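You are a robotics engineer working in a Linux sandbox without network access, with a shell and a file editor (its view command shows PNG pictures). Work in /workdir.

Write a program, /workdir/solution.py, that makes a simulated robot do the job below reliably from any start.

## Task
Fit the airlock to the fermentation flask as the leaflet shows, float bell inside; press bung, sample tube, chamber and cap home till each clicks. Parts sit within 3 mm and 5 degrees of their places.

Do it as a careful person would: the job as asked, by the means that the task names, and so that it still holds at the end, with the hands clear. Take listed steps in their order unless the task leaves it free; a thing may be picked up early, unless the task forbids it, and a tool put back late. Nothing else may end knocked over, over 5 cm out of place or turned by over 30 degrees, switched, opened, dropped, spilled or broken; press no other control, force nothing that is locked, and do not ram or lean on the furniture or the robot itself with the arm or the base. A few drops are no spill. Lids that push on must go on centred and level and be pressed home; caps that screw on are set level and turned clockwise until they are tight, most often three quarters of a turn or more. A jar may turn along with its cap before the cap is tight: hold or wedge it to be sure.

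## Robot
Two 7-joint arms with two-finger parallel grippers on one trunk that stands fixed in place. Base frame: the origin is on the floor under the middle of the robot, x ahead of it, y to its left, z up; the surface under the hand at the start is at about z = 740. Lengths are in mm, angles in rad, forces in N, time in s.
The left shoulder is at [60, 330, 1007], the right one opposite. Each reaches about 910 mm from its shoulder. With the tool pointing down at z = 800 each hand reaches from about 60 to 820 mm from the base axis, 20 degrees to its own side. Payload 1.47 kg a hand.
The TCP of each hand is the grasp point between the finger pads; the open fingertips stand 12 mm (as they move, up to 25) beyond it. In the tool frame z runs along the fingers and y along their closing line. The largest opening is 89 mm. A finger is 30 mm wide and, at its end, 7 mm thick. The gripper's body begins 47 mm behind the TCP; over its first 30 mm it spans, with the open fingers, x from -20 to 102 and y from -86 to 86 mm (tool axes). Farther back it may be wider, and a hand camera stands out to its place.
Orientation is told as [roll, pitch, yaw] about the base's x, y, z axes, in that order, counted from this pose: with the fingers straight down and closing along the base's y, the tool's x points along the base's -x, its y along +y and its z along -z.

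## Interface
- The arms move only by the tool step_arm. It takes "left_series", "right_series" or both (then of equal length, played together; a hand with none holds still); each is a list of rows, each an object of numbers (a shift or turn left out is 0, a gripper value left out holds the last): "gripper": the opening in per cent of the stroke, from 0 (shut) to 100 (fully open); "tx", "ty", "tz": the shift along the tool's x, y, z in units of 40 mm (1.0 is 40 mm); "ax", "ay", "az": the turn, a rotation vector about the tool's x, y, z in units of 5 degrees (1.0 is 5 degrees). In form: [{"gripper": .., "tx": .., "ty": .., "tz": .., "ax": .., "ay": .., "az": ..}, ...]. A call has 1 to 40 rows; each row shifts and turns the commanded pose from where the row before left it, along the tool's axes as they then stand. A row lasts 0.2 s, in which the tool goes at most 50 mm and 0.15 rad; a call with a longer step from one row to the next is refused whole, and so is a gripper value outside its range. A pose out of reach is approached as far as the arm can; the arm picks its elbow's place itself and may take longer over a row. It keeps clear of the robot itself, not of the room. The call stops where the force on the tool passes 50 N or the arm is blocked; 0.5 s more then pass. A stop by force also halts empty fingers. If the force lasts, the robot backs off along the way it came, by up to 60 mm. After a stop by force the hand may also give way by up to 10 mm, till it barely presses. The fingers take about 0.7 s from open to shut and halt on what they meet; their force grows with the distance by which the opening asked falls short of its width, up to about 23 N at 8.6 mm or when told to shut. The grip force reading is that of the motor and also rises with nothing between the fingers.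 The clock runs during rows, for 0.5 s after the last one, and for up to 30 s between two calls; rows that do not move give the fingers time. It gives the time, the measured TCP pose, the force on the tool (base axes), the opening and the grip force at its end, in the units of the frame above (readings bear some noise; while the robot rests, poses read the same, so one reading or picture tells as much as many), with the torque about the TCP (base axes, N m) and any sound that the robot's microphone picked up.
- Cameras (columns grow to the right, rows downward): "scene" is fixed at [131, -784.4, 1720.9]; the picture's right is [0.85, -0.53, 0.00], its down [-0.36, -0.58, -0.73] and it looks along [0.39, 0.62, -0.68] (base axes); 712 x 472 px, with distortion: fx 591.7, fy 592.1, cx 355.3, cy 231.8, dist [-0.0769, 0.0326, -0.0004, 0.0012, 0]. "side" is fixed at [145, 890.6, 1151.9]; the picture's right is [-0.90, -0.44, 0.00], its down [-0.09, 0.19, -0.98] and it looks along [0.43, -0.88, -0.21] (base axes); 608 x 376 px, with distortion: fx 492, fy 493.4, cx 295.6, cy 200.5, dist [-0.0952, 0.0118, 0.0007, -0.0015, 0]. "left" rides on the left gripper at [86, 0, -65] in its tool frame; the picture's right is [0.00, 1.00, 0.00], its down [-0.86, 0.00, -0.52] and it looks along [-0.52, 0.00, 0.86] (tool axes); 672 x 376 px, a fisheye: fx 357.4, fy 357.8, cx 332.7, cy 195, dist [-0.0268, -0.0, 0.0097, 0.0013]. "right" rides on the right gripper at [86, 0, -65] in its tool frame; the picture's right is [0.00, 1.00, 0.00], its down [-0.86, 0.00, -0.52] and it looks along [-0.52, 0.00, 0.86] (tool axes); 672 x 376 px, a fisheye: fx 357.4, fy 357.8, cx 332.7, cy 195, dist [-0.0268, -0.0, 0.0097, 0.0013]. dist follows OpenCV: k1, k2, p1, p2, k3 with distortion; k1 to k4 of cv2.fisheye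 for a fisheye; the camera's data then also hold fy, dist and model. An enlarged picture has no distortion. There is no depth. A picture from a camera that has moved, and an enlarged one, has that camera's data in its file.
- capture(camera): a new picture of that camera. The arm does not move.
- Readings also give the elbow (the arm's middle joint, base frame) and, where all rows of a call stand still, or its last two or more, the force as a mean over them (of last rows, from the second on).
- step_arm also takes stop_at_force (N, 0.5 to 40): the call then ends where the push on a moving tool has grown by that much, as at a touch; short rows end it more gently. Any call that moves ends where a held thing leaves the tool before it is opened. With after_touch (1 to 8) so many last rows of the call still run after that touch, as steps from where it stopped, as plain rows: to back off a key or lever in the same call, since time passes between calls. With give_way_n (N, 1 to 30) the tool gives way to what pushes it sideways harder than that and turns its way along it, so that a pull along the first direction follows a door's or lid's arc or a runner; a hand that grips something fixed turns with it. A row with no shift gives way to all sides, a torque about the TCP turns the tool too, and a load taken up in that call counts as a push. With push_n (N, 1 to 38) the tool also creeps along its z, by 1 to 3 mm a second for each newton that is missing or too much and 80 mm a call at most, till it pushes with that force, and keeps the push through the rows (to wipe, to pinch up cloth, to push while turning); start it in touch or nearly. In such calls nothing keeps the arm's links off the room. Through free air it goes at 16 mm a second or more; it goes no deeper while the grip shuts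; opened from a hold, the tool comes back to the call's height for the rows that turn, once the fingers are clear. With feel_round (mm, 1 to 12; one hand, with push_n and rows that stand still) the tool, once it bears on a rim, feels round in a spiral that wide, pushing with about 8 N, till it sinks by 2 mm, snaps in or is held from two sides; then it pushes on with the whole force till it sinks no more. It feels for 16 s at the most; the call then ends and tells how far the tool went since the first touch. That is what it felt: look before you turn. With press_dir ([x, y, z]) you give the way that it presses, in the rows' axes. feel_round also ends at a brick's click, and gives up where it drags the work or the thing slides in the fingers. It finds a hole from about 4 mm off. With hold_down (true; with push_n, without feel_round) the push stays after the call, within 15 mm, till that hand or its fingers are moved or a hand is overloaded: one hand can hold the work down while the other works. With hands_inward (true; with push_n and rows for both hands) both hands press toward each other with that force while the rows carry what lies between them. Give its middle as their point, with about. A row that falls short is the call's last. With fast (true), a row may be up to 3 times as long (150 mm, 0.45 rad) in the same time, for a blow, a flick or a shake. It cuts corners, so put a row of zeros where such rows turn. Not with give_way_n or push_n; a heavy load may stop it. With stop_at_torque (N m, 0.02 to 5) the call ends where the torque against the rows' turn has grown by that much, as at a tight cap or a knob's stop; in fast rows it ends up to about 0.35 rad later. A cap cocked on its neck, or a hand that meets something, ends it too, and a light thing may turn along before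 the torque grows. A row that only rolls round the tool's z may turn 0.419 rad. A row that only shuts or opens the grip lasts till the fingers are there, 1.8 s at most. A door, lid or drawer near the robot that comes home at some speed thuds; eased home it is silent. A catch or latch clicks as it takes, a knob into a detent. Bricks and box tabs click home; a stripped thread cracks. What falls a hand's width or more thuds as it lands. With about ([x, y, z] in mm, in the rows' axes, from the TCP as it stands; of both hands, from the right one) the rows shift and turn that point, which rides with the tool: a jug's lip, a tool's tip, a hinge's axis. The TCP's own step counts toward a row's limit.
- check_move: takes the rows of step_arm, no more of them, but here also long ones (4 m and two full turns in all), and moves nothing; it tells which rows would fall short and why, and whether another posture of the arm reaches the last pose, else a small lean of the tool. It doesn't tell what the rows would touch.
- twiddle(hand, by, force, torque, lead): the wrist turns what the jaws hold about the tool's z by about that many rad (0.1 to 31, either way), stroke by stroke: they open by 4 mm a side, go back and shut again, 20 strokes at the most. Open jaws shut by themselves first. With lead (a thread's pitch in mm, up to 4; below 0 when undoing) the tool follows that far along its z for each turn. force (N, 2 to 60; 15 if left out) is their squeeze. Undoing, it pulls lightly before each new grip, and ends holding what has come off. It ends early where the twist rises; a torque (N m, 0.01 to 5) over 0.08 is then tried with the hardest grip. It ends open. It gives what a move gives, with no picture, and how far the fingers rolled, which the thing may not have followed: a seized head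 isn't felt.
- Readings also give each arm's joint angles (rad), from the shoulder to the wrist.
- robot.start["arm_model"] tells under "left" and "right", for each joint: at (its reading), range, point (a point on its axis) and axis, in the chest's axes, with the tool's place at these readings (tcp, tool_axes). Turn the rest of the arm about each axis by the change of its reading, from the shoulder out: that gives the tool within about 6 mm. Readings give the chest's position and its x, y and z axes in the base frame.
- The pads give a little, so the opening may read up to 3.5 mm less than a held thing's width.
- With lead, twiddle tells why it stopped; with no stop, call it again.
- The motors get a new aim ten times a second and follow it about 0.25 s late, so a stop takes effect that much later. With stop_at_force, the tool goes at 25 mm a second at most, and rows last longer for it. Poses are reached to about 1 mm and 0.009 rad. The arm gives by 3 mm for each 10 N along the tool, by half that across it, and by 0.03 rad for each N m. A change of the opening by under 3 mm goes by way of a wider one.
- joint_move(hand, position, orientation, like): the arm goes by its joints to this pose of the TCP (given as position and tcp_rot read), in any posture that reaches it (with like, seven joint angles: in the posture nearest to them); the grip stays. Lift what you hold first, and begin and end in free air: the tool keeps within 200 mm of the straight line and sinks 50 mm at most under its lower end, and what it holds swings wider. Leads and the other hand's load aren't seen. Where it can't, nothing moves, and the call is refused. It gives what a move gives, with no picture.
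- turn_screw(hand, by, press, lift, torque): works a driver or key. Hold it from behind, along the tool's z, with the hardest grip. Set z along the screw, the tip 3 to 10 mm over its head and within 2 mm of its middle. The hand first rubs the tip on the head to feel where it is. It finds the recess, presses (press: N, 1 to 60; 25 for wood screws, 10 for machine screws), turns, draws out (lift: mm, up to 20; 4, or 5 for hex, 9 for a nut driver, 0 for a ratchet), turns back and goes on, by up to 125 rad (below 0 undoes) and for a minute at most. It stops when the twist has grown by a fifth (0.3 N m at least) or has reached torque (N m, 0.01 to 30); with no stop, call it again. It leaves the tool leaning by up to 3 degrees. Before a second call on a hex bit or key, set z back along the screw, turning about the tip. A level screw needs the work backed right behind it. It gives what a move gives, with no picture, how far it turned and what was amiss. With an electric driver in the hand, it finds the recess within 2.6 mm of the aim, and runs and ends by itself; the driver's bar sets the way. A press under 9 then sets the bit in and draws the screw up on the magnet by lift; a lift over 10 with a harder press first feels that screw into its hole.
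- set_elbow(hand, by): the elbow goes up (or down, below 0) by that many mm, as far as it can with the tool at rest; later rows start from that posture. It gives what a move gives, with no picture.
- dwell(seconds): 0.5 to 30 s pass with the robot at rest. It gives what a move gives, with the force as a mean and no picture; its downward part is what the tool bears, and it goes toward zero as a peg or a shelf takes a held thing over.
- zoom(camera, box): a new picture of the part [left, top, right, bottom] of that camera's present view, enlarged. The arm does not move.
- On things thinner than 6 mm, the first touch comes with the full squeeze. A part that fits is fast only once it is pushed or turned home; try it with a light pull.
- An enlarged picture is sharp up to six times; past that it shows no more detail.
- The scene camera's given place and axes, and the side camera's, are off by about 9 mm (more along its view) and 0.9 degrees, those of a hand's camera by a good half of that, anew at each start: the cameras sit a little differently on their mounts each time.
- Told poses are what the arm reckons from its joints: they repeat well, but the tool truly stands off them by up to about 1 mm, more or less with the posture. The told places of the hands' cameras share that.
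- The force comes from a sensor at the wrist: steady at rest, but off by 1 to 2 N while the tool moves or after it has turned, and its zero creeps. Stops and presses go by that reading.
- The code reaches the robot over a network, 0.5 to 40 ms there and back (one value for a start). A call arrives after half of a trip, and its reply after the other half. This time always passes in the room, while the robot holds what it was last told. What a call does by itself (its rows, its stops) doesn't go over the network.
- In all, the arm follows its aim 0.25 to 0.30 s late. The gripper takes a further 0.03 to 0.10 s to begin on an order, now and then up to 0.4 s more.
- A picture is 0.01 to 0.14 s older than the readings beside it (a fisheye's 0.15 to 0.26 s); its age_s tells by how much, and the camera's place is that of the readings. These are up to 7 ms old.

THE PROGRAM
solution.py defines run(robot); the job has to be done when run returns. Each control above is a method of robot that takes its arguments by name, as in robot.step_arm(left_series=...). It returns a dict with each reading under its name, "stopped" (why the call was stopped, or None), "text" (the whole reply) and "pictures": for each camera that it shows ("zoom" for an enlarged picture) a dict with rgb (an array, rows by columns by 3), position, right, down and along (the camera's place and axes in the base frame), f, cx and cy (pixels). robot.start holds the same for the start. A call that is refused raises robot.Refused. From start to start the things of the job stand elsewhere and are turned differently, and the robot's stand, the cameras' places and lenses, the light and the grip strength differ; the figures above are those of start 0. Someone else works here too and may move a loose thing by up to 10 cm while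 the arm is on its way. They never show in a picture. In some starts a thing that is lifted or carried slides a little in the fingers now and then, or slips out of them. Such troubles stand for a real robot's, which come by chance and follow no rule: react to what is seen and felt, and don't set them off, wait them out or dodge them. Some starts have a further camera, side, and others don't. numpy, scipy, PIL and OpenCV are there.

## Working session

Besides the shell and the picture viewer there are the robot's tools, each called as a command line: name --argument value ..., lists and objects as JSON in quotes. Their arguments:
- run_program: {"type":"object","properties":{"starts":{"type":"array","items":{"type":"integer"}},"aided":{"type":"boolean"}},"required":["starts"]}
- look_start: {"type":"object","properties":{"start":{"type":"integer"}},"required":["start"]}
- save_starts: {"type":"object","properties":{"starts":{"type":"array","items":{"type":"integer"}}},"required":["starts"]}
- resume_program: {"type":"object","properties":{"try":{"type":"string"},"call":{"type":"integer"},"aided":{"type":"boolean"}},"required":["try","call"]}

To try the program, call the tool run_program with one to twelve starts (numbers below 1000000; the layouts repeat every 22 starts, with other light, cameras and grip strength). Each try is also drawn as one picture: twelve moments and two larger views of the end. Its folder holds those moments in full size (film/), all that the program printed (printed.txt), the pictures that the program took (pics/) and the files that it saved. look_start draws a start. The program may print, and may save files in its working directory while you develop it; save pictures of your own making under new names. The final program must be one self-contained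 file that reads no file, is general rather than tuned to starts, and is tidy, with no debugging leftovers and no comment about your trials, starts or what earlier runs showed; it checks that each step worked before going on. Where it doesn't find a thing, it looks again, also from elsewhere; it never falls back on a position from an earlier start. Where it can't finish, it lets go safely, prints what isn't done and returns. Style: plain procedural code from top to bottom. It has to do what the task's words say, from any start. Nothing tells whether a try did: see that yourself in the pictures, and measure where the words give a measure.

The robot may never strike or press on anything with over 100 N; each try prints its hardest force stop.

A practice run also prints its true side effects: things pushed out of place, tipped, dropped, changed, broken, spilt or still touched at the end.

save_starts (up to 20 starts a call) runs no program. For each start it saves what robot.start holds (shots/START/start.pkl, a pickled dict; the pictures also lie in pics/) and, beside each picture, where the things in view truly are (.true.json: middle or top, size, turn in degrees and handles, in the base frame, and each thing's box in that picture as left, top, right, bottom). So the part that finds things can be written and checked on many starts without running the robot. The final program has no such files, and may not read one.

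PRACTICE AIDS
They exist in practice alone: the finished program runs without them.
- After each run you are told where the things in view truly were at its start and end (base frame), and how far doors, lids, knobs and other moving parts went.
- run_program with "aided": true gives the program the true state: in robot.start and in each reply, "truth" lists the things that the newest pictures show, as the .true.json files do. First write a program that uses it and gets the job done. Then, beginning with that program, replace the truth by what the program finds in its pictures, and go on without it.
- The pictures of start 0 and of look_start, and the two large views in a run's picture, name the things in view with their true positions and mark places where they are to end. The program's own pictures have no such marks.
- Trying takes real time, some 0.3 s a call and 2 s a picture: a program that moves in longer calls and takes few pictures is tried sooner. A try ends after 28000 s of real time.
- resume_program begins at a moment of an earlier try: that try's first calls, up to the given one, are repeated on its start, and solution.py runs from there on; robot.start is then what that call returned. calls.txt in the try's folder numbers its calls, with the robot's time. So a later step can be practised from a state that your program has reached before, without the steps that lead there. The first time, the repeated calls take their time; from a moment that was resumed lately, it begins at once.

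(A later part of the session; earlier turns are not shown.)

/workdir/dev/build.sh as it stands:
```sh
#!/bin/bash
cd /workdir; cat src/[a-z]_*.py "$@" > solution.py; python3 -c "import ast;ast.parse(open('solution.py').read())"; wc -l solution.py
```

```bash
cd /workdir && cat src/h_job.py; cat dev/hooks.py
```

```text
# ------------------------------------------------------------------ the job

def search_view(robot, hand, fallen):
    view = take_picture(robot, hand)
    for name in THINGS:
        if name in LOST or (name == "stand" and LOST & set(HANGING)):
            view["things"] = {other: PLACES[other] for other in set(PLACES) - LOST - {name}}
            search(robot, hand, view, name, fallen and name in SEAT)
    return view


def check_ends(robot, name):
    """Look at a hollow part from one end, to tell its top from its open end."""
    R, p = PLACES[name]
    azimuth, leans = (0, (0, 25)) if abs(R[2, 2]) > 0.7 else (wrap(2 * bearing(R[:, 2])) / 2, (45, -45))
    hand = overlook(robot, middle_of(name, R, p), azimuth, HANDS, 260, leans)
    if hand:
        view = close_up(robot, hand, landmarks(name, R, p), 10)
        R, p, share = fit_resting(view, name, [(R, p)], 10)
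        if share > GOOD_FIT:
            note_place(name, *right_way_round(view, name, R, p))


def find_lost(robot, fallen=True):
    """Look from one place after another, first where they last were, until all things are found."""
    doubtful = [name for name in HOLLOW if name in LOST and fallen]
    last = [PLACES[name][1][:2] for name in THINGS if name in LOST and name in PLACES]
    for x, y, azimuth in [(*spot, turned) for spot in last[:1] for turned in (0, 90, -90)] + LOOKOUTS:
        if LOST:
            hand = overlook(robot, np.array([x, y, TABLE]), azimuth)
            if hand:
                search_view(robot, hand, fallen)
    if LOST:
        raise Trouble("not found: " + ", ".join(LOST))
    for name in doubtful:
        check_ends(robot, name)


def survey(robot):
    """Go over the table with both hands' cameras: calibrate them and find what is there."""
    LOST.update(THINGS)
    views = []
    for hand in HANDS:
        calibrated = False
        for x in (700, 550, 420):
            if overlook(robot, np.array([x, 200 * SIDE[hand], TABLE]), 0, [hand], 460):
                calibrated = calibrated or calibrate_camera(robot, hand)
                views.append(search_view(robot, hand, False))
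        if not calibrated:
            raise Trouble(f"the {hand} camera does not show its fingers")
    find_lost(robot, False)
    map_clutter(views)


def check_place(robot, hand, name, span, guesses=None):
    """Make sure that a thing is where it was, and note its place more exactly."""
    for wide in (span, span + 12):
        R, p, share = look_for(robot, hand, name, guesses or [PLACES[name]], wide)
        if share > GOOD_FIT:
            return note_place(name, R, p)
    if name in FITTED:
        LOST.add("flask")
    elif name == "stand" or hangs(name):
        LOST.update(["stand"] + [part for part in HANGING if hangs(part)])
    else:
        LOST.add(name)
    raise Trouble(f"the {name} is not where it was")


def see_load(hand, view, slack):
    """Note how the held part sits in the fingers, which may be up to slack mm off."""
    name, (tool, tcp), (R, p) = HELD[hand][0], tool_pose(hand), held_pose(hand)
    pivot = tcp + tool[:, 2] * (fingertip(READINGS[hand + "_opening"]) - 6)
    axis, across, aside = R[:, 2], tool[:, 1], unit(np.cross(R[:, 2], tool[:, 1]))
    tips = [turn(np.radians(a) * across) for a in sorted(range(-slack, slack + 1), key=abs)]
    freedom = twists([3 * axis, across, 3 * aside], [3 * across, aside])
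    R, p, share = fit(view, name, [(tip @ R, pivot + tip @ (p - pivot)) for tip in tips],
                      slack * axis, slack / 2 * aside, freedom)
    if share > GOOD_FIT:
        HELD[hand] = in_hand(name, tool, tcp, R, p)
    return share > GOOD_FIT


def check_grip(robot, hand, least, most):
    """Make sure that the fingers stand as far apart as their part needs."""
    if not least < READINGS[hand + "_opening"] < most:
        name = HELD[hand][0]
        SHUNNED.append(tool_pose(hand)[0])
        lose_load(hand)
        set_fingers(robot, hand, READINGS[hand + "_opening"] + 12)
        raise Trouble(f"the {name} is not in the fingers")


def check_load(robot, hand):
    """Make sure that the fingers still hold their part, and see how it sits."""
    name, (R, p) = HELD[hand][0], held_pose(hand)
    view = close_up(robot, hand, skin(name, 6) @ R.T + p, 6)
    check_grip(robot, hand, 2, STROKE)
    if not see_load(hand, view, 4) and not see_load(hand, view, 14):
        lay_down(robot, hand)
        raise Trouble(f"the {name} cannot be made out in the fingers")


def look_before(robot, hand, name):
    """From above, make sure that a part and the tall things round it are where they were."""
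    if overlook(robot, np.r_[middle_of(name, *PLACES[name])[:2], TABLE], 0, [hand]):
        for thing in ("flask", "stand"):
            if in_sight(hand, thing, *PLACES[thing]):
                check_place(robot, hand, thing, 10)


def push_clear(robot, name):
    """Push a part that cannot be gripped where it lies into the open."""
    hand, tool, tcp, push = plan_push(name)
    set_fingers(robot, hand, 0)
    reach(robot, hand, tool, tcp + 60 * UP)
    LOST.add(name)
    SHUNNED.append(tool)
    move(robot, hand, tool, tcp - 5 * UP, 4, guard=3)
    if tool_pose(hand)[1][2] < tcp[2] + 4:
        shift(robot, hand, 2 * UP)
        shift(robot, hand, push, 4, guard=5)
    shift(robot, hand, 60 * UP - 5 * unit(push), 12)


def pick_up(robot, name, hand, tool, tcp, opening):
    """Close a hand on a part, looking at it on the way, and lift it."""
    R0, p0 = PLACES[name]
    set_fingers(robot, hand, opening)
    look_before(robot, hand, name)
    reach(robot, hand, tool, tcp - 80 * tool[:, 2])
    for back, span in ((25, 10), (0, 5), (0, 4)):
        check_place(robot, hand, name, span)
        R, p = PLACES[name]
        spin = swing(R0[:, 2], R[:, 2])
        aim = spin @ tool, p + spin @ (tcp - p0 - back * tool[:, 2])
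        if move(robot, hand, *aim, 5, guard=5):
            if back or np.linalg.norm(tool_pose(hand)[1] - aim[1]) > 3:
                SHUNNED.append(tool)
                LOST.add(name)
                raise Trouble(f"the hand met something on its way to the {name}")
            shift(robot, hand, 0.7 * UP)
            break
    else:
        settle(robot, hand, *aim)
    set_fingers(robot, hand, 0)
    height = lift_of(name)
    HELD[hand] = in_hand(name, *tool_pose(hand), *PLACES.pop(name))
    check_grip(robot, hand, 2 * radius_of(name) - 4.5, 2 * radius_of(name) + 4.5)
    if shift(robot, hand, height * UP, 5, guard=8):
        SHUNNED.append(tool)
        move(robot, hand, *aim, 5, guard=8)
        LOST.add(let_go(robot, hand))
        raise Trouble(f"the {name} does not come free")
    check_load(robot, hand)


def let_go(robot, hand):
    """Open the fingers and raise them. Returns the part that they held."""
    name = HELD[hand][0]
    PLACES[name] = held_pose(hand)
    del HELD[hand]
    set_fingers(robot, hand, READINGS[hand + "_opening"] + 12)
    shift(robot, hand, 50 * UP, 12)
    return name


def lay_down(robot, hand):
    """Set the held part down on open table."""
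    cost, tool, tcp = placing_on_table(hand, HELD[hand], obstacles())
    if cost >= IMPOSSIBLE:
        raise Trouble(f"there is no place to set the {HELD[hand][0]} down")
    reach(robot, hand, tool, tcp + 50 * UP)
    name, (R, p) = HELD[hand][0], held_pose(hand)
    lowest = (skin(name) @ R.T + p)[:, 2].min()
    shift(robot, hand, (TABLE - lowest) * UP, 4, guard=3)
    LOST.add(let_go(robot, hand))


def bring_to(robot, hand, top):
    """Bring the held part upright to where its top is at this point."""
    (tool, tcp), (R, p) = tool_pose(hand), held_pose(hand)
    righting = swing(R[:, 2], UP)
    aim = righting @ tool, top + righting @ (tcp - p)
    if move(robot, hand, *aim, 5, guard=6):
        SHUNNED.append(tool)
        raise Trouble(f"the {HELD[hand][0]} met something over the flask")
    return aim


def line_up(robot, hand, tool, stand_off):
    """Carry the held part to the flask and bring it upright just over its seat."""
    name = HELD[hand][0]
    reach(robot, hand, tool, entry_top(name) + stand_off - tool @ HELD[hand][2])
    for span, offset in ((10, stand_off), (3, stand_off * UP)):
        check_load(robot, hand)
        check_place(robot, hand, SEAT[name][0], span)
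        bring_to(robot, hand, entry_top(name) + offset)
    settle(robot, hand, *bring_to(robot, hand, entry_top(name) + 4 * UP))


def clicked():
    return any("snap" in sound or "click" in sound for sound in SOUNDS)


def bear_down(robot, hand, rest, steps):
    """Push down in small steps until there is a click or the push is firm."""
    for _ in range(steps):
        if not clicked() and (force_on(hand) - rest)[2] < 28:
            shift(robot, hand, -1.5 * UP)


def check_seat(robot, hand, name):
    """See how far a part has sunk into its seat."""
    check_place(robot, hand, name, 3, seat_guesses(name, PLACES[name][1][2] - seat_of(name)[2]))


def insert(robot, hand):
    """Lower the held part into its seat, press it if the grip allows, and let go."""
    name, goal, rest = HELD[hand][0], release_top(HELD[hand]), force_on(hand)
    for _ in range(2):
        shift(robot, hand, (goal - held_pose(hand)[1]) * UP, 4, guard=6)
        height = held_pose(hand)[1][2]
        if height < entry_top(name)[2] - 4:
            break
    else:
        SHUNNED.append(tool_pose(hand)[0])
        raise Trouble(f"the {name} met something on its way in")
    if name == "bell":
        settle(robot, hand, *bring_to(robot, hand, goal))
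    elif height < seat_of(name)[2] + 4:
        bear_down(robot, hand, rest, 10)
    check_seat(robot, hand, let_go(robot, hand))


def press_home(robot, name):
    """Press a part that stands in its seat home with the fingertips."""
    opening = 23 if name == "chamber" else 0
    hand, tool, tcp = plan_press(name, opening)
    set_fingers(robot, hand, 60)
    reach(robot, hand, tool, tcp + 50 * UP)
    before = PLACES[name][1]
    check_place(robot, hand, name, 6)
    set_fingers(robot, hand, opening)
    rest = force_on(hand)
    if not move(robot, hand, tool, tcp + PLACES[name][1] - before, 5, guard=6):
        shift(robot, hand, (seat_of(name)[2] - PLACES[name][1][2] - 6) * UP, 3, guard=6)
    bear_down(robot, hand, rest, 12)
    shift(robot, hand, 60 * UP, 12)
    set_fingers(robot, hand, 60)
    check_seat(robot, hand, name)


def in_seat(name):
    """Whether a part stands upright in its seat, home or not."""
    (R, p), seat = PLACES[name], seat_of(name)
    highest = seat[2] + 6 if name == "bell" else entry_top(name)[2]
    return angle(R[:, 2], UP) < 8 and np.hypot(*(p - seat)[:2]) < 6 and seat[2] - 6 < p[2] < highest


def advance(robot, name):
    """Take a part as far toward its seat as one grip gets it. Returns whether it sits home."""
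    find_lost(robot)
    if not HELD and not in_seat(name):
        grasp = plan_grasp(name)
        if not grasp:
            return push_clear(robot, name)
        pick_up(robot, name, *grasp)
    for hand in list(HELD):
        cost, tool, stand_off = placing_on_flask(hand, HELD[hand], obstacles())
        if cost >= IMPOSSIBLE:
            return lay_down(robot, hand)
        line_up(robot, hand, tool, stand_off)
        insert(robot, hand)
    if name != "bell" and not clicked() and in_seat(name):
        press_home(robot, name)
    return in_seat(name) and (name == "bell" or clicked())


def assemble(robot, name):
    """Fit a part. If one grip fails again and again, set the part down and take another."""
    SOUNDS.clear()
    SHUNNED.clear()
    failures = 0
    for _ in range(ATTEMPTS):
        failures = failures + 1 if HELD else 0
        try:
            for hand in HANDS:
                back_off(robot, hand)
                if hand in HELD and failures > 2:
                    lay_down(robot, hand)
            if advance(robot, name):
                return FITTED.append(name)
        except (Trouble, robot.Refused) as trouble:
            print(f"{name}: {trouble}")
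    raise Trouble(f"the {name} would not go in")


def run(robot):
    load_robot(robot.start)
    try:
        for hand in HANDS:
            change_posture(robot, hand, *park_pose(hand))
        survey(robot)
        for name in SEAT:
            assemble(robot, name)
    except (Trouble, robot.Refused) as trouble:
        print("Not done:", ", ".join(name for name in SEAT if name not in FITTED), "-", trouble)
    try:
        for hand in HANDS:
            back_off(robot, hand)
        for hand in list(HELD):
            lay_down(robot, hand)
        for hand in HANDS:
            park(robot, hand)
    except (Trouble, robot.Refused) as trouble:
        print("The hands are not put away:", trouble)


# ======================= development hooks
import pickle,time,traceback
np.set_printoptions(precision=1,suppress=True,linewidth=200)
TRUE={}; SHOT=[0]; FITS=[]; CALLS=[0]; LAST={}
LOGF=open('log.txt','w')
def say(*a): print(f"[{READINGS['time_s']:.0f}|{CALLS[0]}]",*a,flush=True,file=LOGF)
_act=act
def act(robot,control,**k):
    CALLS[0]+=1
    try: r=_act(robot,control,**k)
    except robot.Refused as e:
        CALLS[0]-=1; say('   REFUSED',control,e); raise
    if control in('capture','zoom'):
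        TRUE.clear()
        for t in r.get('truth') or []:
            n=t['name'].split()[-1]
            if t['name']!='sachet stand' and n in THINGS:
                TRUE[n]=t
                if n in LAST and n in PLACES and n not in FITTED and np.linalg.norm(np.subtract(t['centre'],LAST[n][1]))>6 and LAST[n][2]: say('   MOVED',n,LAST[n][:2],'->',t['centre'],t.get('tilt'))
                LAST[n]=(CALLS[0],t['centre'],n in PLACES or not PLACES)
    if control in('set_elbow','joint_move'): say('   ',control,k['hand'],np.array(r[k['hand']+'_joint angles']))
    if r.get('heard'): say('   HEARD',r['heard'])
    if r.get('stopped'): say('   STOP',r['stopped'][:80],np.array(r['left_wrist_force']),np.array(r['right_wrist_force']))
    if 'short' in r['text']: say('   SHORT',[l for l in r['text'].split('\n') if 'short' in l])
    return r
def packed(view):
    v={k:x for k,x in view.items() if isinstance(k,str) and k!='hsv'}; v['rgb']=cv2.imencode('.jpg',v['rgb'],[1,95])[1]; v['things']=dict(v['things']); return v
_fit=fit
def fit(view,name,guesses,a,b,freedom,**k):
    t0=time.process_time()
    R,p,share=_fit(view,name,guesses,a,b,freedom,**k)
    im=np.clip(view['rgb'][:,:,::-1]*1.3,0,255).astype(np.uint8).copy()
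    P,T=outline(name,view,R,p,90)
    if len(P):
        for u,v in project(view,P@R.T+p): cv2.circle(im,(int(u*8),int(v*8)),9,(0,255,255),-1,cv2.LINE_AA,3)
    SHOT[0]+=1; cv2.putText(im,f'{SHOT[0]} {name} {share:.2f}',(5,25),0,.8,(255,255,255),2); cv2.imwrite(f'f{SHOT[0]:03d}_{name}.jpg',im)
    pickle.dump((packed(view),name,guesses,(a,b),dict(HELD),(R,p,share),TRUE.get(name)),open(f'f{SHOT[0]:03d}.pkl','wb'))
    e=''
    if name in TRUE:
        c=p-R[:,2]*length_of(name)/2; e=f"err {c-TRUE[name]['centre']} tilt {TRUE[name].get('tilt')}"
    g=guesses[0]
    say(f"   fit{SHOT[0]} {name} {share:.2f} n{len(P)} {p} d{p-g[1]} tilt {angle(R[:,2],UP):.1f} {e} cpu {time.process_time()-t0:.1f}")
    return R,p,share
_fit_resting=fit_resting
def fit_resting(view,name,guesses,span):
    R,p,share=_fit_resting(view,name,guesses,span)
    if name in TRUE: say(f"      rest {name} {share:.2f} {p} err {p-R[:,2]*length_of(name)/2-TRUE[name]['centre']} tilt {angle(R[:,2],UP):.0f}/{TRUE[name].get('tilt')}")
    return R,p,share
_rwr=right_way_round
def right_way_round(view,name,R,p):
    twins = [(R, p), (R @ tilted(180), p - length_of(name) * R[:, 2])]
    twins.sort(key=lambda pose: angle(pose[0][:, 2], view["eye"] - pose[1]))
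    (facing, top), turned = twins
    disc = np.vstack([spokes(24) * r for r in np.linspace(2, radius_of(name) - 2.5, 4)])
    points = disc @ facing.T + top
    image = cv2.GaussianBlur(view["rgb"].astype(np.float32), (0, 0), 1.5).sum(axis=2)
    dark, bright = np.percentile(np.log(sample(image, project(view, points)) + 30), [10, 90])
    R2,p2=_rwr(view,name,R,p)
    say(f"   ENDS {name} spread {bright-dark:.2f} rim {edge_score(view, circle(0, 17.6, -1.4, 1), facing, top, 1.3)[0]:.2f} view angle {angle(facing[:,2],view['eye']-top):.0f} shown {shown(view,name,points).mean():.2f} axis {R2[:,2]*10} truth {TRUE.get(name,{}).get('tilt')}")
    return R2,p2
_search=search
def search(robot,hand,view,name,fallen):
    if fallen: pickle.dump((packed(view),name,dict(PLACES),set(LOST),list(CLUTTER),TRUE.get(name)),open(f'w{CALLS[0]:03d}_{name}.pkl','wb'))
    return _search(robot,hand,view,name,fallen)
def traced(f):
    def g(*a,**k):
        t0=time.process_time()
        try: r=f(*a,**k)
        except Trouble as e:
            say('TROUBLE in',f.__name__,e); raise
        x=r if isinstance(r,(str,bool)) else ''
        if f.__name__=='plan_grasp' and r:
            ld=in_hand(a[0],r[1],r[2],*PLACES[a[0]]); x=f"{r[0]} az {bearing(np.cross(UP,r[1][:,1])):.0f} tilt {angle(r[1][:,2],-UP):.0f} lean {lean_of(ld):.0f} reach {finger_reach(ld):.0f} open {r[3]:.0f}"
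        say(f.__name__,[x for x in a if isinstance(x,str)],'->',x,f'cpu {time.process_time()-t0:.1f}')
        return r
    return g
for n in 'calibrate_camera survey plan_grasp pick_up push_clear line_up press_home insert assemble lay_down'.split():
    if n in globals(): globals()[n]=traced(globals()[n])
_follow=follow
def follow(robot,hand,poses,guard=None):
    r=_follow(robot,hand,poses,guard)
    if hand in HELD and (len(poses)<=2 or guard): say('      top',held_pose(hand)[1],'F',force_on(hand),READINGS[hand+'_opening'])
    elif guard: say('      tcp',tool_pose(hand)[1],'miss',tool_pose(hand)[1]-poses[-1][1],'F',force_on(hand),'q',np.array(READINGS[hand+'_joint angles']))
    return r
_sweep=sweep
def sweep(robot,hand,corners):
    _sweep(robot,hand,corners)
    q=np.array(READINGS[hand+'_joint angles']); R,p=[a[0] for a in arm_frames(hand,corners[-1][None])[:2]]
    if np.abs(q-corners[-1]).max()>0.5 or np.linalg.norm(p-tool_pose(hand)[1])>8:
        say('   SWEEP',hand,'from',np.round(corners[0],1),'to',np.round(corners[-1],1),'is',q,'aim',p,'miss',tool_pose(hand)[1]-p,f'{np.degrees(np.linalg.norm(rotvec(R@tool_pose(hand)[0].T))):.0f}')
_settle=settle
def settle(robot,hand,R,p,within=0.6):
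    try: _settle(robot,hand,R,p,within)
    except Trouble:
        say('   UNREACHED',hand,p,'miss',tool_pose(hand)[1]-p,'q',np.array(READINGS[hand+'_joint angles']),'model',postures(hand,R[None],p[None]),f'tilt {angle(R[:,2],-UP):.0f} az {bearing(np.cross(UP,R[:,1])):.0f}'); raise
_find_lost=find_lost
def find_lost(robot,*a,**k):
    pickle.dump((READINGS['time_s'],ARMS,{h:{k:v for k,v in c.items()} for h,c in CAMERAS.items()},PLACES,LOST,HELD,FITTED,CLUTTER),open(f'state{CALLS[0]:03d}.pkl','wb'))
    return _find_lost(robot,*a,**k)
_run=run
def run(robot):
    try: _run(robot)
    except Exception: say(traceback.format_exc()); raise
    say('END',FITTED,f'cpu {time.process_time():.0f}')

    print('RESULT',FITTED)
```

```bash
cd /workdir && dev/build.sh dev/hooks.py && awk 'length>100' src/*.py | wc -l && nproc && free -g | head -2
```

```text
1734 solution.py
10
2
               total        used        free      shared  buff/cache   available
Mem:               3           0           3           0           0           3
```

run_program --starts '[110,111,112,114,115,116,118,119,120,121,122,123]' --aided true

```text
start 110: the program ran to its end; ended at 289 s after 209 calls; force stops 0; side effects: none; picture: runs/032_start110/film.png
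truly, at the start (base frame, mm): fermentation flask middle [541.0, -215.0, 822.0], turned 152.0 degrees; float bell middle [642.0, 46.0, 757.0], turned 11.0 degrees; silicone bung middle [671.0, 136.0, 756.0], turned 34.0 degrees; sample tube middle [709.0, -167.0, 825.0], turned -100.0 degrees; airlock chamber middle [696.0, -236.0, 909.0], turned -100.0 degrees; airlock cap middle [689.0, -84.0, 746.0], turned -94.0 degrees
truly, at the end (base frame, mm): fermentation flask middle [541.0, -215.0, 822.0], turned 153.0 degrees; float bell middle [548.0, -209.0, 978.0], turned -57.0 degrees; silicone bung middle [541.0, -215.0, 905.0], turned 40.0 degrees; sample tube middle [531.0, -223.0, 871.0], turned -40.0 degrees; airlock chamber middle [548.0, -209.0, 955.0], turned -80.0 degrees; airlock cap middle [548.0, -209.0, 1005.0], turned -121.0 degrees
RESULT ['bung', 'tube', 'chamber', 'bell', 'cap']

start 111: the program ran to its end; ended at 282 s after 214 calls; force stops 0; side effects: none; picture: runs/032_start111/film.png
truly, at the start (base frame, mm): fermentation flask middle [712.0, 152.0, 822.0], turned 119.0 degrees; float bell middle [777.0, 324.0, 757.0], turned 44.0 degrees; silicone bung middle [528.0, 127.0, 756.0], turned 102.0 degrees; sample tube middle [603.0, -24.0, 825.0], turned -83.0 degrees; airlock chamber middle [611.0, -93.0, 909.0], turned -83.0 degrees; airlock cap middle [814.0, -198.0, 746.0], turned -171.0 degrees
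truly, at the end (base frame, mm): fermentation flask middle [712.0, 152.0, 822.0], turned 119.0 degrees; float bell middle [709.0, 161.0, 978.0], turned 42.0 degrees; silicone bung middle [712.0, 152.0, 905.0], turned 106.0 degrees; sample tube middle [715.0, 140.0, 871.0], turned -57.0 degrees; airlock chamber middle [709.0, 161.0, 955.0], turned -52.0 degrees; airlock cap middle [709.0, 161.0, 1005.0], turned 153.0 degrees
RESULT ['bung', 'tube', 'chamber', 'bell', 'cap']

start 112: the program ran to its end; ended at 268 s after 199 calls; force stops 0; side effects: none; picture: runs/032_start112/film.png
truly, at the start (base frame, mm): fermentation flask middle [417.0, -159.0, 822.0], turned 13.0 degrees; float bell middle [637.0, 217.0, 757.0], turned 180.0 degrees; silicone bung middle [700.0, -38.0, 756.0], turned 82.0 degrees; sample tube middle [582.0, -200.0, 825.0], turned -52.0 degrees; airlock chamber middle [625.0, -255.0, 909.0], turned -52.0 degrees; airlock cap middle [730.0, -128.0, 746.0], turned 139.0 degrees; tube stand middle [603.0, -227.0, 807.0], turned -52.0 degrees
truly, at the end (base frame, mm): fermentation flask middle [417.0, -159.0, 822.0], turned 13.0 degrees; float bell middle [419.0, -149.0, 978.0], turned 168.0 degrees; silicone bung middle [417.0, -159.0, 905.0], turned 79.0 degrees; sample tube middle [415.0, -171.0, 871.0], turned -29.0 degrees; airlock chamber middle [419.0, -149.0, 955.0], turned -20.0 degrees; airlock cap middle [419.0, -149.0, 1005.0], turned -137.0 degrees; clamp nut middle [540.0, 615.0, 748.0], turned 0.0 degrees
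RESULT ['bung', 'tube', 'chamber', 'bell', 'cap']

start 114: the program ran to its end; ended at 292 s after 215 calls; force stops 0; side effects: none; picture: runs/032_start114/film.png
truly, at the start (base frame, mm): fermentation flask middle [674.0, 365.0, 822.0], turned -115.0 degrees; float bell middle [476.0, 219.0, 757.0], turned 88.0 degrees; silicone bung middle [623.0, 145.0, 756.0], turned -155.0 degrees; sample tube middle [619.0, -48.0, 825.0], turned -84.0 degrees; airlock chamber middle [627.0, -117.0, 909.0], turned -84.0 degrees; airlock cap middle [737.0, -35.0, 746.0], turned 1.0 degrees; gas sachet middle [575.0, 580.0, 792.0], turned -90.0 degrees; tube stand middle [623.0, -82.0, 807.0], turned -84.0 degrees
truly, at the end (base frame, mm): fermentation flask middle [674.0, 366.0, 822.0], turned -115.0 degrees; float bell middle [667.0, 358.0, 978.0], turned 88.0 degrees; silicone bung middle [674.0, 366.0, 905.0], turned -131.0 degrees; sample tube middle [682.0, 375.0, 871.0], turned -31.0 degrees; airlock chamber middle [668.0, 358.0, 955.0], turned -40.0 degrees; airlock cap middle [668.0, 358.0, 1005.0], turned 71.0 degrees; gas sachet middle [575.0, 580.0, 792.0], turned -90.0 degrees
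cap: the cap is not where it was
RESULT ['bung', 'tube', 'chamber', 'bell', 'cap']

start 115: the program ran to its end; ended at 303 s after 225 calls; force stops 0; side effects: none; picture: runs/032_start115/film.png
truly, at the start (base frame, mm): fermentation flask middle [624.0, 16.0, 822.0], turned 102.0 degrees; float bell middle [610.0, 299.0, 757.0], turned -113.0 degrees; silicone bung middle [748.0, 143.0, 756.0], turned 21.0 degrees; sample tube middle [659.0, -154.0, 825.0], turned -96.0 degrees; airlock chamber middle [652.0, -224.0, 909.0], turned -96.0 degrees; airlock cap middle [570.0, 219.0, 746.0], turned 144.0 degrees
truly, at the end (base frame, mm): fermentation flask middle [624.0, 16.0, 822.0], turned 102.0 degrees; float bell middle [631.0, 21.0, 978.0], turned -159.0 degrees; silicone bung middle [624.0, 16.0, 905.0], turned 36.0 degrees; sample tube middle [614.0, 8.0, 871.0], turned -5.0 degrees; airlock chamber middle [632.0, 21.0, 955.0], turned -68.0 degrees; airlock cap middle [632.0, 21.0, 1005.0], turned 132.0 degrees; gas sachet middle [525.0, 480.0, 792.0], turned -90.0 degrees; culture dish middle [515.0, 610.0, 747.0], turned -75.0 degrees; clamp nut middle [490.0, 715.0, 748.0], turned 0.0 degrees; sachet stand middle [525.0, 480.0, 755.0], turned -90.0 degrees
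The hands are not put away: the arm does not reach its aim
RESULT ['bung', 'tube', 'chamber', 'bell', 'cap']

start 116: the program ran to its end; ended at 310 s after 217 calls; force stops 0; side effects: none; picture: runs/032_start116/film.png
truly, at the start (base frame, mm): fermentation flask middle [701.0, 40.0, 822.0], turned -63.0 degrees; float bell middle [533.0, 25.0, 757.0], turned -91.0 degrees; silicone bung middle [416.0, 216.0, 756.0], turned -133.0 degrees; sample tube middle [632.0, -211.0, 825.0], turned -110.0 degrees; airlock chamber middle [608.0, -277.0, 909.0], turned -110.0 degrees; airlock cap middle [464.0, -105.0, 746.0], turned -164.0 degrees
truly, at the end (base frame, mm): fermentation flask middle [701.0, 40.0, 822.0], turned -63.0 degrees; float bell middle [705.0, 31.0, 978.0], turned -27.0 degrees; silicone bung middle [701.0, 40.0, 905.0], turned -68.0 degrees; sample tube middle [697.0, 51.0, 871.0], turned 10.0 degrees; airlock chamber middle [705.0, 31.0, 955.0], turned -86.0 degrees; airlock cap middle [705.0, 31.0, 1005.0], turned -102.0 degrees; gas sachet middle [525.0, 430.0, 792.0], turned -90.0 degrees; clamp nut middle [490.0, 665.0, 748.0], turned 0.0 degrees; culture dish middle [515.0, 560.0, 747.0], turned -75.0 degrees
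RESULT ['bung', 'tube', 'chamber', 'bell', 'cap']

start 118: the program ran to its end; ended at 108 s after 61 calls; force stops 0; side effects: none; picture: runs/032_start118/film.png
truly, at the start (base frame, mm): fermentation flask middle [595.0, 117.0, 822.0], turned -86.0 degrees; float bell middle [554.0, 249.0, 757.0], turned -165.0 degrees; silicone bung middle [670.0, 340.0, 756.0], turned 114.0 degrees; sample tube middle [626.0, -125.0, 825.0], turned -106.0 degrees; airlock chamber middle [606.0, -192.0, 909.0], turned -106.0 degrees; airlock cap middle [683.0, -23.0, 746.0], turned -96.0 degrees
truly, at the end (base frame, mm): fermentation flask middle [595.0, 117.0, 822.0], turned -86.0 degrees; float bell middle [554.0, 249.0, 757.0], turned -165.0 degrees; silicone bung middle [670.0, 340.0, 756.0], turned 114.0 degrees; sample tube middle [626.0, -125.0, 825.0], turned -106.0 degrees; airlock chamber middle [606.0, -192.0, 909.0], turned -106.0 degrees; airlock cap middle [683.0, -23.0, 746.0], turned -96.0 degrees; gas sachet middle [575.0, 530.0, 792.0], turned -90.0 degrees
Not done: bung, tube, chamber, bell, cap - not found: chamber
RESULT []

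start 119: the program ran to its end; ended at 295 s after 225 calls; force stops 0; side effects: none; picture: runs/032_start119/film.png
truly, at the start (base frame, mm): fermentation flask middle [705.0, -40.0, 822.0], turned 64.0 degrees; float bell middle [565.0, 257.0, 757.0], turned -127.0 degrees; silicone bung middle [510.0, -7.0, 756.0], turned -142.0 degrees; sample tube middle [683.0, -214.0, 825.0], turned -63.0 degrees; airlock chamber middle [715.0, -276.0, 909.0], turned -63.0 degrees; airlock cap middle [716.0, 115.0, 746.0], turned 13.0 degrees
truly, at the end (base frame, mm): fermentation flask middle [706.0, -40.0, 822.0], turned 64.0 degrees; float bell middle [697.0, -43.0, 978.0], turned -151.0 degrees; silicone bung middle [706.0, -40.0, 905.0], turned -153.0 degrees; sample tube middle [717.0, -34.0, 871.0], turned -19.0 degrees; airlock chamber middle [697.0, -44.0, 955.0], turned -28.0 degrees; airlock cap middle [697.0, -44.0, 1005.0], turned 28.0 degrees
RESULT ['bung', 'tube', 'chamber', 'bell', 'cap']

start 120: the program ran to its end; ended at 321 s after 230 calls; force stops 0; side effects: none; picture: runs/032_start120/film.png
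truly, at the start (base frame, mm): fermentation flask middle [523.0, -135.0, 822.0], turned -178.0 degrees; float bell middle [784.0, 12.0, 757.0], turned -154.0 degrees; silicone bung middle [584.0, 54.0, 756.0], turned -40.0 degrees; sample tube middle [657.0, -66.0, 825.0], turned -83.0 degrees; airlock chamber middle [665.0, -135.0, 909.0], turned -83.0 degrees; airlock cap middle [740.0, -255.0, 746.0], turned -100.0 degrees; tube stand middle [661.0, -101.0, 807.0], turned -83.0 degrees
truly, at the end (base frame, mm): fermentation flask middle [523.0, -135.0, 822.0], turned -178.0 degrees; float bell middle [526.0, -145.0, 978.0], turned 175.0 degrees; silicone bung middle [523.0, -135.0, 905.0], turned -76.0 degrees; sample tube middle [520.0, -123.0, 871.0], turned -85.0 degrees; airlock chamber middle [526.0, -145.0, 955.0], turned -78.0 degrees; airlock cap middle [526.0, -145.0, 1005.0], turned -85.0 degrees
bell: the bell is not where it was
RESULT ['bung', 'tube', 'chamber', 'bell', 'cap']

start 121: the program ran to its end; ended at 342 s after 252 calls; force stops 0; side effects: none; picture: runs/032_start121/film.png
truly, at the start (base frame, mm): fermentation flask middle [468.0, 97.0, 822.0], turned -133.0 degrees; float bell middle [590.0, -29.0, 757.0], turned -98.0 degrees; silicone bung middle [437.0, -111.0, 756.0], turned 54.0 degrees; sample tube middle [596.0, -147.0, 825.0], turned -103.0 degrees; airlock chamber middle [581.0, -215.0, 909.0], turned -103.0 degrees; airlock cap middle [632.0, 30.0, 746.0], turned -106.0 degrees
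truly, at the end (base frame, mm): fermentation flask middle [468.0, 97.0, 822.0], turned -133.0 degrees; float bell middle [470.0, 106.0, 978.0], turned -84.0 degrees; silicone bung middle [468.0, 97.0, 905.0], turned 76.0 degrees; sample tube middle [465.0, 85.0, 871.0], turned -138.0 degrees; airlock chamber middle [470.0, 107.0, 955.0], turned -75.0 degrees; airlock cap middle [470.0, 107.0, 1005.0], turned -137.0 degrees; gas sachet middle [525.0, 480.0, 792.0], turned -90.0 degrees; culture dish middle [515.0, 610.0, 747.0], turned -75.0 degrees; clamp nut middle [490.0, 715.0, 748.0], turned 0.0 degrees
tube: stopped in row 12 (right hand): the held thing left the tool; the commanded pose is now the measured one
RESULT ['bung', 'tube', 'chamber', 'bell', 'cap']

start 122: the program ran to its end; ended at 315 s after 230 calls; force stops 0; side effects: none; picture: runs/032_start122/film.png
truly, at the start (base frame, mm): fermentation flask middle [612.0, 85.0, 822.0], turned -60.0 degrees; float bell middle [679.0, 259.0, 757.0], turned -46.0 degrees; silicone bung middle [758.0, 269.0, 756.0], turned 73.0 degrees; sample tube middle [603.0, -94.0, 825.0], turned -67.0 degrees; airlock chamber middle [631.0, -158.0, 909.0], turned -67.0 degrees; airlock cap middle [775.0, 46.0, 746.0], turned -124.0 degrees; tube stand middle [617.0, -126.0, 807.0], turned -67.0 degrees
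truly, at the end (base frame, mm): fermentation flask middle [612.0, 85.0, 822.0], turned -60.0 degrees; float bell middle [621.0, 89.0, 978.0], turned -47.0 degrees; silicone bung middle [612.0, 85.0, 905.0], turned 36.0 degrees; sample tube middle [602.0, 77.0, 871.0], turned -41.0 degrees; airlock chamber middle [620.0, 90.0, 955.0], turned -47.0 degrees; airlock cap middle [620.0, 90.0, 1005.0], turned -144.0 degrees
bung: the bung is not where it was
RESULT ['bung', 'tube', 'chamber', 'bell', 'cap']

start 123: the program ran to its end; ended at 307 s after 213 calls; force stops 0; side effects: none; picture: runs/032_start123/film.png
truly, at the start (base frame, mm): fermentation flask middle [642.0, 86.0, 822.0], turned -117.0 degrees; float bell middle [679.0, 236.0, 757.0], turned -173.0 degrees; silicone bung middle [693.0, 319.0, 756.0], turned -113.0 degrees; sample tube middle [679.0, -219.0, 825.0], turned -77.0 degrees; airlock chamber middle [695.0, -287.0, 909.0], turned -77.0 degrees; airlock cap middle [504.0, 61.0, 746.0], turned 12.0 degrees; gas sachet middle [575.0, 430.0, 792.0], turned -90.0 degrees; sachet stand middle [575.0, 430.0, 755.0], turned -90.0 degrees
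truly, at the end (base frame, mm): fermentation flask middle [642.0, 86.0, 822.0], turned -117.0 degrees; float bell middle [652.0, 87.0, 978.0], turned -174.0 degrees; silicone bung middle [642.0, 86.0, 905.0], turned 12.0 degrees; sample tube middle [630.0, 83.0, 871.0], turned 13.0 degrees; airlock chamber middle [652.0, 88.0, 955.0], turned -53.0 degrees; airlock cap middle [652.0, 88.0, 1005.0], turned 113.0 degrees
RESULT ['bung', 'tube', 'chamber', 'bell', 'cap']
```

```bash
cd /workdir && cut -c1-170 runs/032_start118/log.txt | head -90; ls runs/032_start118 | head -80 | tr '\n' ' '; echo; tail -12 runs/032_start115/log.txt | cut -c1-260
```

```text
[4|1]     joint_move left [-0.7 -0.4 -0.   2.  -0.   1.4  0. ]
[7|2]     joint_move right [-0.7 -0.4 -0.   2.  -0.   1.4  0.1]
[11|5] calibrate_camera ['left'] ->  cpu 0.2
[11|7]    fit1 flask 0.90 n230 [595.2 116.6 904.9] d[-3.5 -3.  -0.1] tilt 0.0 err [ 0.2 -0.4  0.4] tilt 0 cpu 0.1
[11|7]       rest flask 0.90 [595.2 116.6 904.9] err [ 0.2 -0.4  0.4] tilt 0/0
[11|8]    fit2 stand 0.27 n290 [718.1 524.9 875. ] d[ 0.7  1.3 -0. ] tilt 0.0  cpu 0.2
[11|9]    fit3 bung 0.87 n228 [670.  338.8 771.8] d[-0.4 -1.6 -0.2] tilt 0.2 err [ 0.  -1.2 -0.2] tilt 0 cpu 0.1
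[11|9]       rest bung 0.87 [670.  338.8 771.8] err [ 0.  -1.2 -0.2] tilt 0/0
[11|10]    fit4 bell 0.90 n308 [554.  247.3 774.9] d[-0.1 -1.3 -0.1] tilt 0.2 err [ 0.  -1.7  0.4] tilt 0 cpu 0.1
[11|10]       rest bell 0.90 [554.  247.3 774.9] err [ 0.  -1.7  0.4] tilt 0/0
[11|11]    fit5 cap 0.87 n239 [684.3 -24.5 753. ] d[-0.8 -1.2  0. ] tilt 0.1 err [ 1.3 -1.5  0.5] tilt 0 cpu 0.1
[11|11]       rest cap 0.87 [684.3 -24.5 753. ] err [ 1.3 -1.5  0.5] tilt 0/0
[15|12]    SWEEP left from [ 0.3  0.1 -0.   1.8 -0.2  0.8  0.4] to [ 0.3 -0.4 -0.   2.3 -0.2  0.8  0.5] is [-0.2 -0.5  0.4  2.3  0.1  0.8  0.2] aim [ 509.3  200.  1100. ]
[18|14]    SWEEP left from [ 0.3 -0.4 -0.   2.3 -0.2  0.8  0.5] to [ 0.8 -0.5  0.   2.2 -0.5  1.4  1.6] is [-0.3 -0.8  0.8  2.3  0.1  1.2  1. ] aim [ 388.8  173.8 1100. ]
[26|19] calibrate_camera ['right'] ->  cpu 0.2
[28|21]    SWEEP right from [ 0.3  0.1 -0.   1.8 -0.2  0.8  0.3] to [ 0.3 -0.4 -0.   2.3 -0.2  0.8  0.5] is [-0.2 -0.5  0.4  2.3  0.1  0.8  0.2] aim [ 509.3 -200.  1100. 
[31|23]    SWEEP right from [ 0.3 -0.4 -0.   2.3 -0.2  0.8  0.5] to [ 0.8 -0.5  0.   2.2 -0.5  1.4  1.6] is [-0.3 -0.8  0.8  2.3  0.1  1.2  1. ] aim [ 388.8 -173.8 1100. 
[34|25]    SWEEP right from [ 0.8 -0.5  0.   2.2 -0.5  1.4  1.6] to [ 0.7  0.1 -0.   1.7 -0.4  0.9  0.9] is [-0.4  0.3  1.2  1.7 -0.8  1.   1.1] aim [ 579.3   -0.  1070. 
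[37|27]    SWEEP right from [ 0.7  0.1 -0.   1.7 -0.4  0.9  0.9] to [ 0.  -0.2  0.   2.2  0.4  0.8 -0.7] is [-1.7  0.8  2.   2.1 -0.8  0.9  0.1] aim [ 564.7 -280.4 1070. 
[41|29]    SWEEP right from [ 0.  -0.2  0.   2.2  0.4  0.7 -0.7] to [-0.7 -0.4 -0.   2.  -0.   1.4  0. ] is [-2.5  0.8  2.4  1.9 -0.7  1.7  0.7] aim [ 340. -590. 1150.] m
[45|32]    fit6 stand 0.35 n298 [701.7 535.9 875. ] d[-1.1  9.7  0. ] tilt 0.0  cpu 0.2
[48|33]    SWEEP left from [ 0.  -0.2  0.   2.2  0.4  0.7 -0.7] to [ 1.  -0.3 -0.   2.2 -0.5  1.   1.2] is [-0.1 -0.5  0.9  2.2  0.   0.9  0.8] aim [ 399.3   -0.  1070. ]
[48|35]    fit7 stand 0.88 n293 [ 617.  -159.4  874.9] d[ 4.1  1.7 -0.1] tilt 0.0 err [ 1.  -1.4  0.4] tilt 0 cpu 0.1
[48|35]       rest stand 0.88 [ 617.  -159.4  874.9] err [ 1.  -1.4  0.4] tilt 0/0
[48|36]    fit8 tube 0.27 n514 [ 606.1 -191.6  896.9] d[-1.4  1.5  0. ] tilt 0.0 err [-19.9 -66.6  -0.1] tilt 0 cpu 0.1
[48|36]       rest tube 0.27 [ 606.1 -191.6  896.9] err [-19.9 -66.6  -0.1] tilt 0/0
[52|37]    SWEEP left from [ 0.9 -0.3 -0.   2.2 -0.5  1.   1.2] to [ 1.2  0.7 -0.   0.9 -0.5  1.4  1.3] is [-1.5 -0.9  2.1  0.9  0.2  1.3  1. ] aim [ 399.3 -280.  1070. ]
[52|39]    fit9 stand 0.74 n267 [ 615.7 -159.7  874.9] d[ 1.9  4.5 -0.1] tilt 0.0 err [-0.3 -1.7  0.4] tilt 0 cpu 0.1
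[52|39]       rest stand 0.74 [ 615.7 -159.7  874.9] err [-0.3 -1.7  0.4] tilt 0/0
[52|40]    fit10 tube 0.93 n457 [ 625.8 -124.8  897. ] d[ 1.9  1.  -0. ] tilt 0.3 err [ 0.1 -0.  -0. ] tilt 0 cpu 0.1
[52|40]       rest tube 0.93 [ 625.8 -124.8  897. ] err [ 0.1 -0.  -0. ] tilt 0/0
[60|41]    SWEEP left from [ 1.2  0.7 -0.   0.9 -0.5  1.4  1.3] to [-0.7 -0.4 -0.   2.  -0.   1.4  0. ] is [-2.5  0.9  2.4  1.9 -0.7  1.7  0.7] aim [ 340.  590. 1150.] mi
[68|43]    SWEEP right from [-0.7 -0.4 -0.   2.  -0.   1.4  0. ] to [ 1.2  0.7 -0.   0.9 -0.5  1.4  1.3] is [-1.5 -0.8  2.3  0.9  0.1  1.3  1. ] aim [ 399.3  280.  1070. 
[74|46]    SWEEP right from [ 1.2  0.7 -0.   0.9 -0.5  1.4  1.3] to [ 0.1  0.3  0.   1.6  0.4  0.9 -0.8] is [-2.5 -0.3  2.5  1.5  0.7  1.  -1. ] aim [ 708.8 -226.2 1070. 
[78|48]    SWEEP right from [ 0.1  0.3  0.   1.6  0.4  0.9 -0.8] to [-0.7 -0.4 -0.   2.  -0.   1.4  0. ] is [-2.7  0.7  2.4  1.9 -0.6  1.6  0.5] aim [ 340. -590. 1150.] m
[83|49]    SWEEP left from [-0.7 -0.4 -0.   2.  -0.   1.4  0. ] to [ 0.1  0.3  0.   1.6  0.4  0.9 -0.8] is [-0.9  0.9  1.6  1.5 -0.9  1.1 -0.1] aim [ 708.8  226.2 1070. ]
[87|52]    SWEEP left from [ 0.1  0.3  0.   1.6  0.4  0.9 -0.8] to [-0.3 -0.2  0.   2.2  0.3  0.7 -0.5] is [-2.   0.8  2.   2.1 -0.9  1.   0.3] aim [ 559.3  480.  1070. ]
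[87|54]    fit11 stand 0.24 n229 [690.5 553.5 875. ] d[-12.1  -6.   -0. ] tilt 0.0  cpu 0.1
[90|55]    SWEEP left from [-0.3 -0.2  0.   2.2  0.3  0.7 -0.5] to [-0.7 -0.4 -0.   2.  -0.   1.4  0. ] is [-2.5  0.8  2.4  1.9 -0.7  1.7  0.6] aim [ 340.  590. 1150.] mi
[95|56]    SWEEP right from [-0.7 -0.4 -0.   2.  -0.   1.4  0. ] to [ 0.4  0.1  0.   1.8  0.4  0.8 -0.8] is [-0.9  0.4  1.5  1.8 -0.2  0.8 -0.4] aim [ 579.6  -35.3 1070. 
[95|57] TROUBLE in survey not found: chamber
[99|58]     joint_move left [-0.7 -0.4 -0.   2.  -0.   1.4  0. ]
[103|60]     joint_move right [ 0.3  0.1  0.1  1.7  0.4  0.9 -0.8]
[108|61] END [] cpu 6
calls.txt f001.pkl f001_flask.jpg f002.pkl f002_stand.jpg f003.pkl f003_bung.jpg f004.pkl f004_bell.jpg f005.pkl f005_cap.jpg f006.pkl f006_stand.jpg f007.pkl f007_stand.jpg f008.pkl f008_tube.jpg f009.pkl f009_stand.jpg f010.pkl f010_tube.jpg f011.pkl f011_stand.jpg film film.png log.txt pics printed.txt solution.py state024.pkl 
[291|218]       top [ 631.9   21.6 1012.8] F [-0.5  0.4  5.8] 42.0
[292|219]       top [ 631.9   21.6 1012.8] F [-0.9  0.6  6.9] 42.0
[293|220]       top [ 632.1   21.5 1012.6] F [-0.9  1.3  9.4] 42.0
[294|221]    HEARD snap
[294|221]       top [ 632.    22.  1011.4] F [-1.5  1.7 10.1] 42.0
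[297|224]    fit61 cap 0.91 n236 [ 631.4   22.1 1011.6] d[-0.2  0.2  0.5] tilt 0.2 err [-0.7  1.1  0.1] tilt 0 cpu 0.1
[297|224]       rest cap 0.91 [ 631.4   22.1 1011.6] err [-0.6  1.1  0.1] tilt 0/0
[297|224] insert ['left'] ->  cpu 0.2
[297|224] assemble ['cap'] ->  cpu 2.4
[303|225]    SWEEP left from [0.5 0.8 0.  0.8 0.  1.7 0.2] to [-0.7 -0.4 -0.   2.  -0.   1.4  0. ] is [-0.7 -0.5 -0.1  2.1  0.2  1.3 -0. ] aim [ 340.  590. 1150.] miss [ 13.6  -6.9 -24.7] 11
[303|225]    UNREACHED left [ 340.  590. 1150.] miss [ 13.6  -6.9 -24.7] q [-0.7 -0.5 -0.1  2.1  0.2  1.3 -0. ] model (array([[-0.7, -0.4, -0. ,  2. , -0. ,  1.4,  0. ]]), array([ True])) tilt 10 az 45
[303|225] END ['bung', 'tube', 'chamber', 'bell', 'cap'] cpu 22
```

```bash
cd /workdir && ls runs/032_start118/pics | tr '\n' ' '; cat dev/mont.py | head -20; cd runs/032_start118/pics; python3 /workdir/dev/mont.py /workdir/dev/m.png 3 0.9 $(ls *_left.* *_right.* 2>/dev/null | grep -v json | sort | head -18)
```

```text
000_left.json 000_left.png 000_right.json 000_right.png 000_scene.json 000_scene.png 000_side.json 000_side.png 005_zoom.json 005_zoom.png 006_zoom.json 006_zoom.png 007_left.json 007_left.png 008_zoom.json 008_zoom.png 009_zoom.json 009_zoom.png 010_zoom.json 010_zoom.png 012_zoom.json 012_zoom.png 013_zoom.json 013_zoom.png 015_left.json 015_left.png 018_left.json 018_left.png 022_zoom.json 022_zoom.png 023_zoom.json 023_zoom.png 024_right.json 024_right.png 026_right.json 026_right.png 029_right.json 029_right.png 031_right.json 031_right.png 034_right.json 034_right.png 038_left.json 038_left.png 039_zoom.json 039_zoom.png 041_left.json 041_left.png 042_zoom.json 042_zoom.png 043_zoom.json 043_zoom.png 046_left.json 046_left.png 047_zoom.json 047_zoom.png 048_zoom.json 048_zoom.png 055_right.json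 055_right.png 058_right.json 058_right.png 063_left.json 063_left.png 065_left.json 065_left.png 066_zoom.json 066_zoom.png 071_right.json 071_right.png import sys,cv2,numpy as np
def mont(files,out,cols=3,scale=1.0):
    ims=[cv2.imread(f) if isinstance(f,str) else f for f in files]
    ims=[cv2.resize(i,None,fx=scale,fy=scale,interpolation=cv2.INTER_AREA if scale<1 else cv2.INTER_CUBIC) for i in ims]
    h=max(i.shape[0] for i in ims); w=max(i.shape[1] for i in ims)
    rows=(len(ims)+cols-1)//cols
    M=np.zeros((rows*h,cols*w,3),np.uint8)
    for k,i in enumerate(ims):
        M[(k//cols)*h:(k//cols)*h+i.shape[0],(k%cols)*w:(k%cols)*w+i.shape[1]]=i
    cv2.imwrite(out,M)
if __name__=='__main__':
    mont(sys.argv[4:],sys.argv[1],int(sys.argv[2]),float(sys.argv[3]))
```

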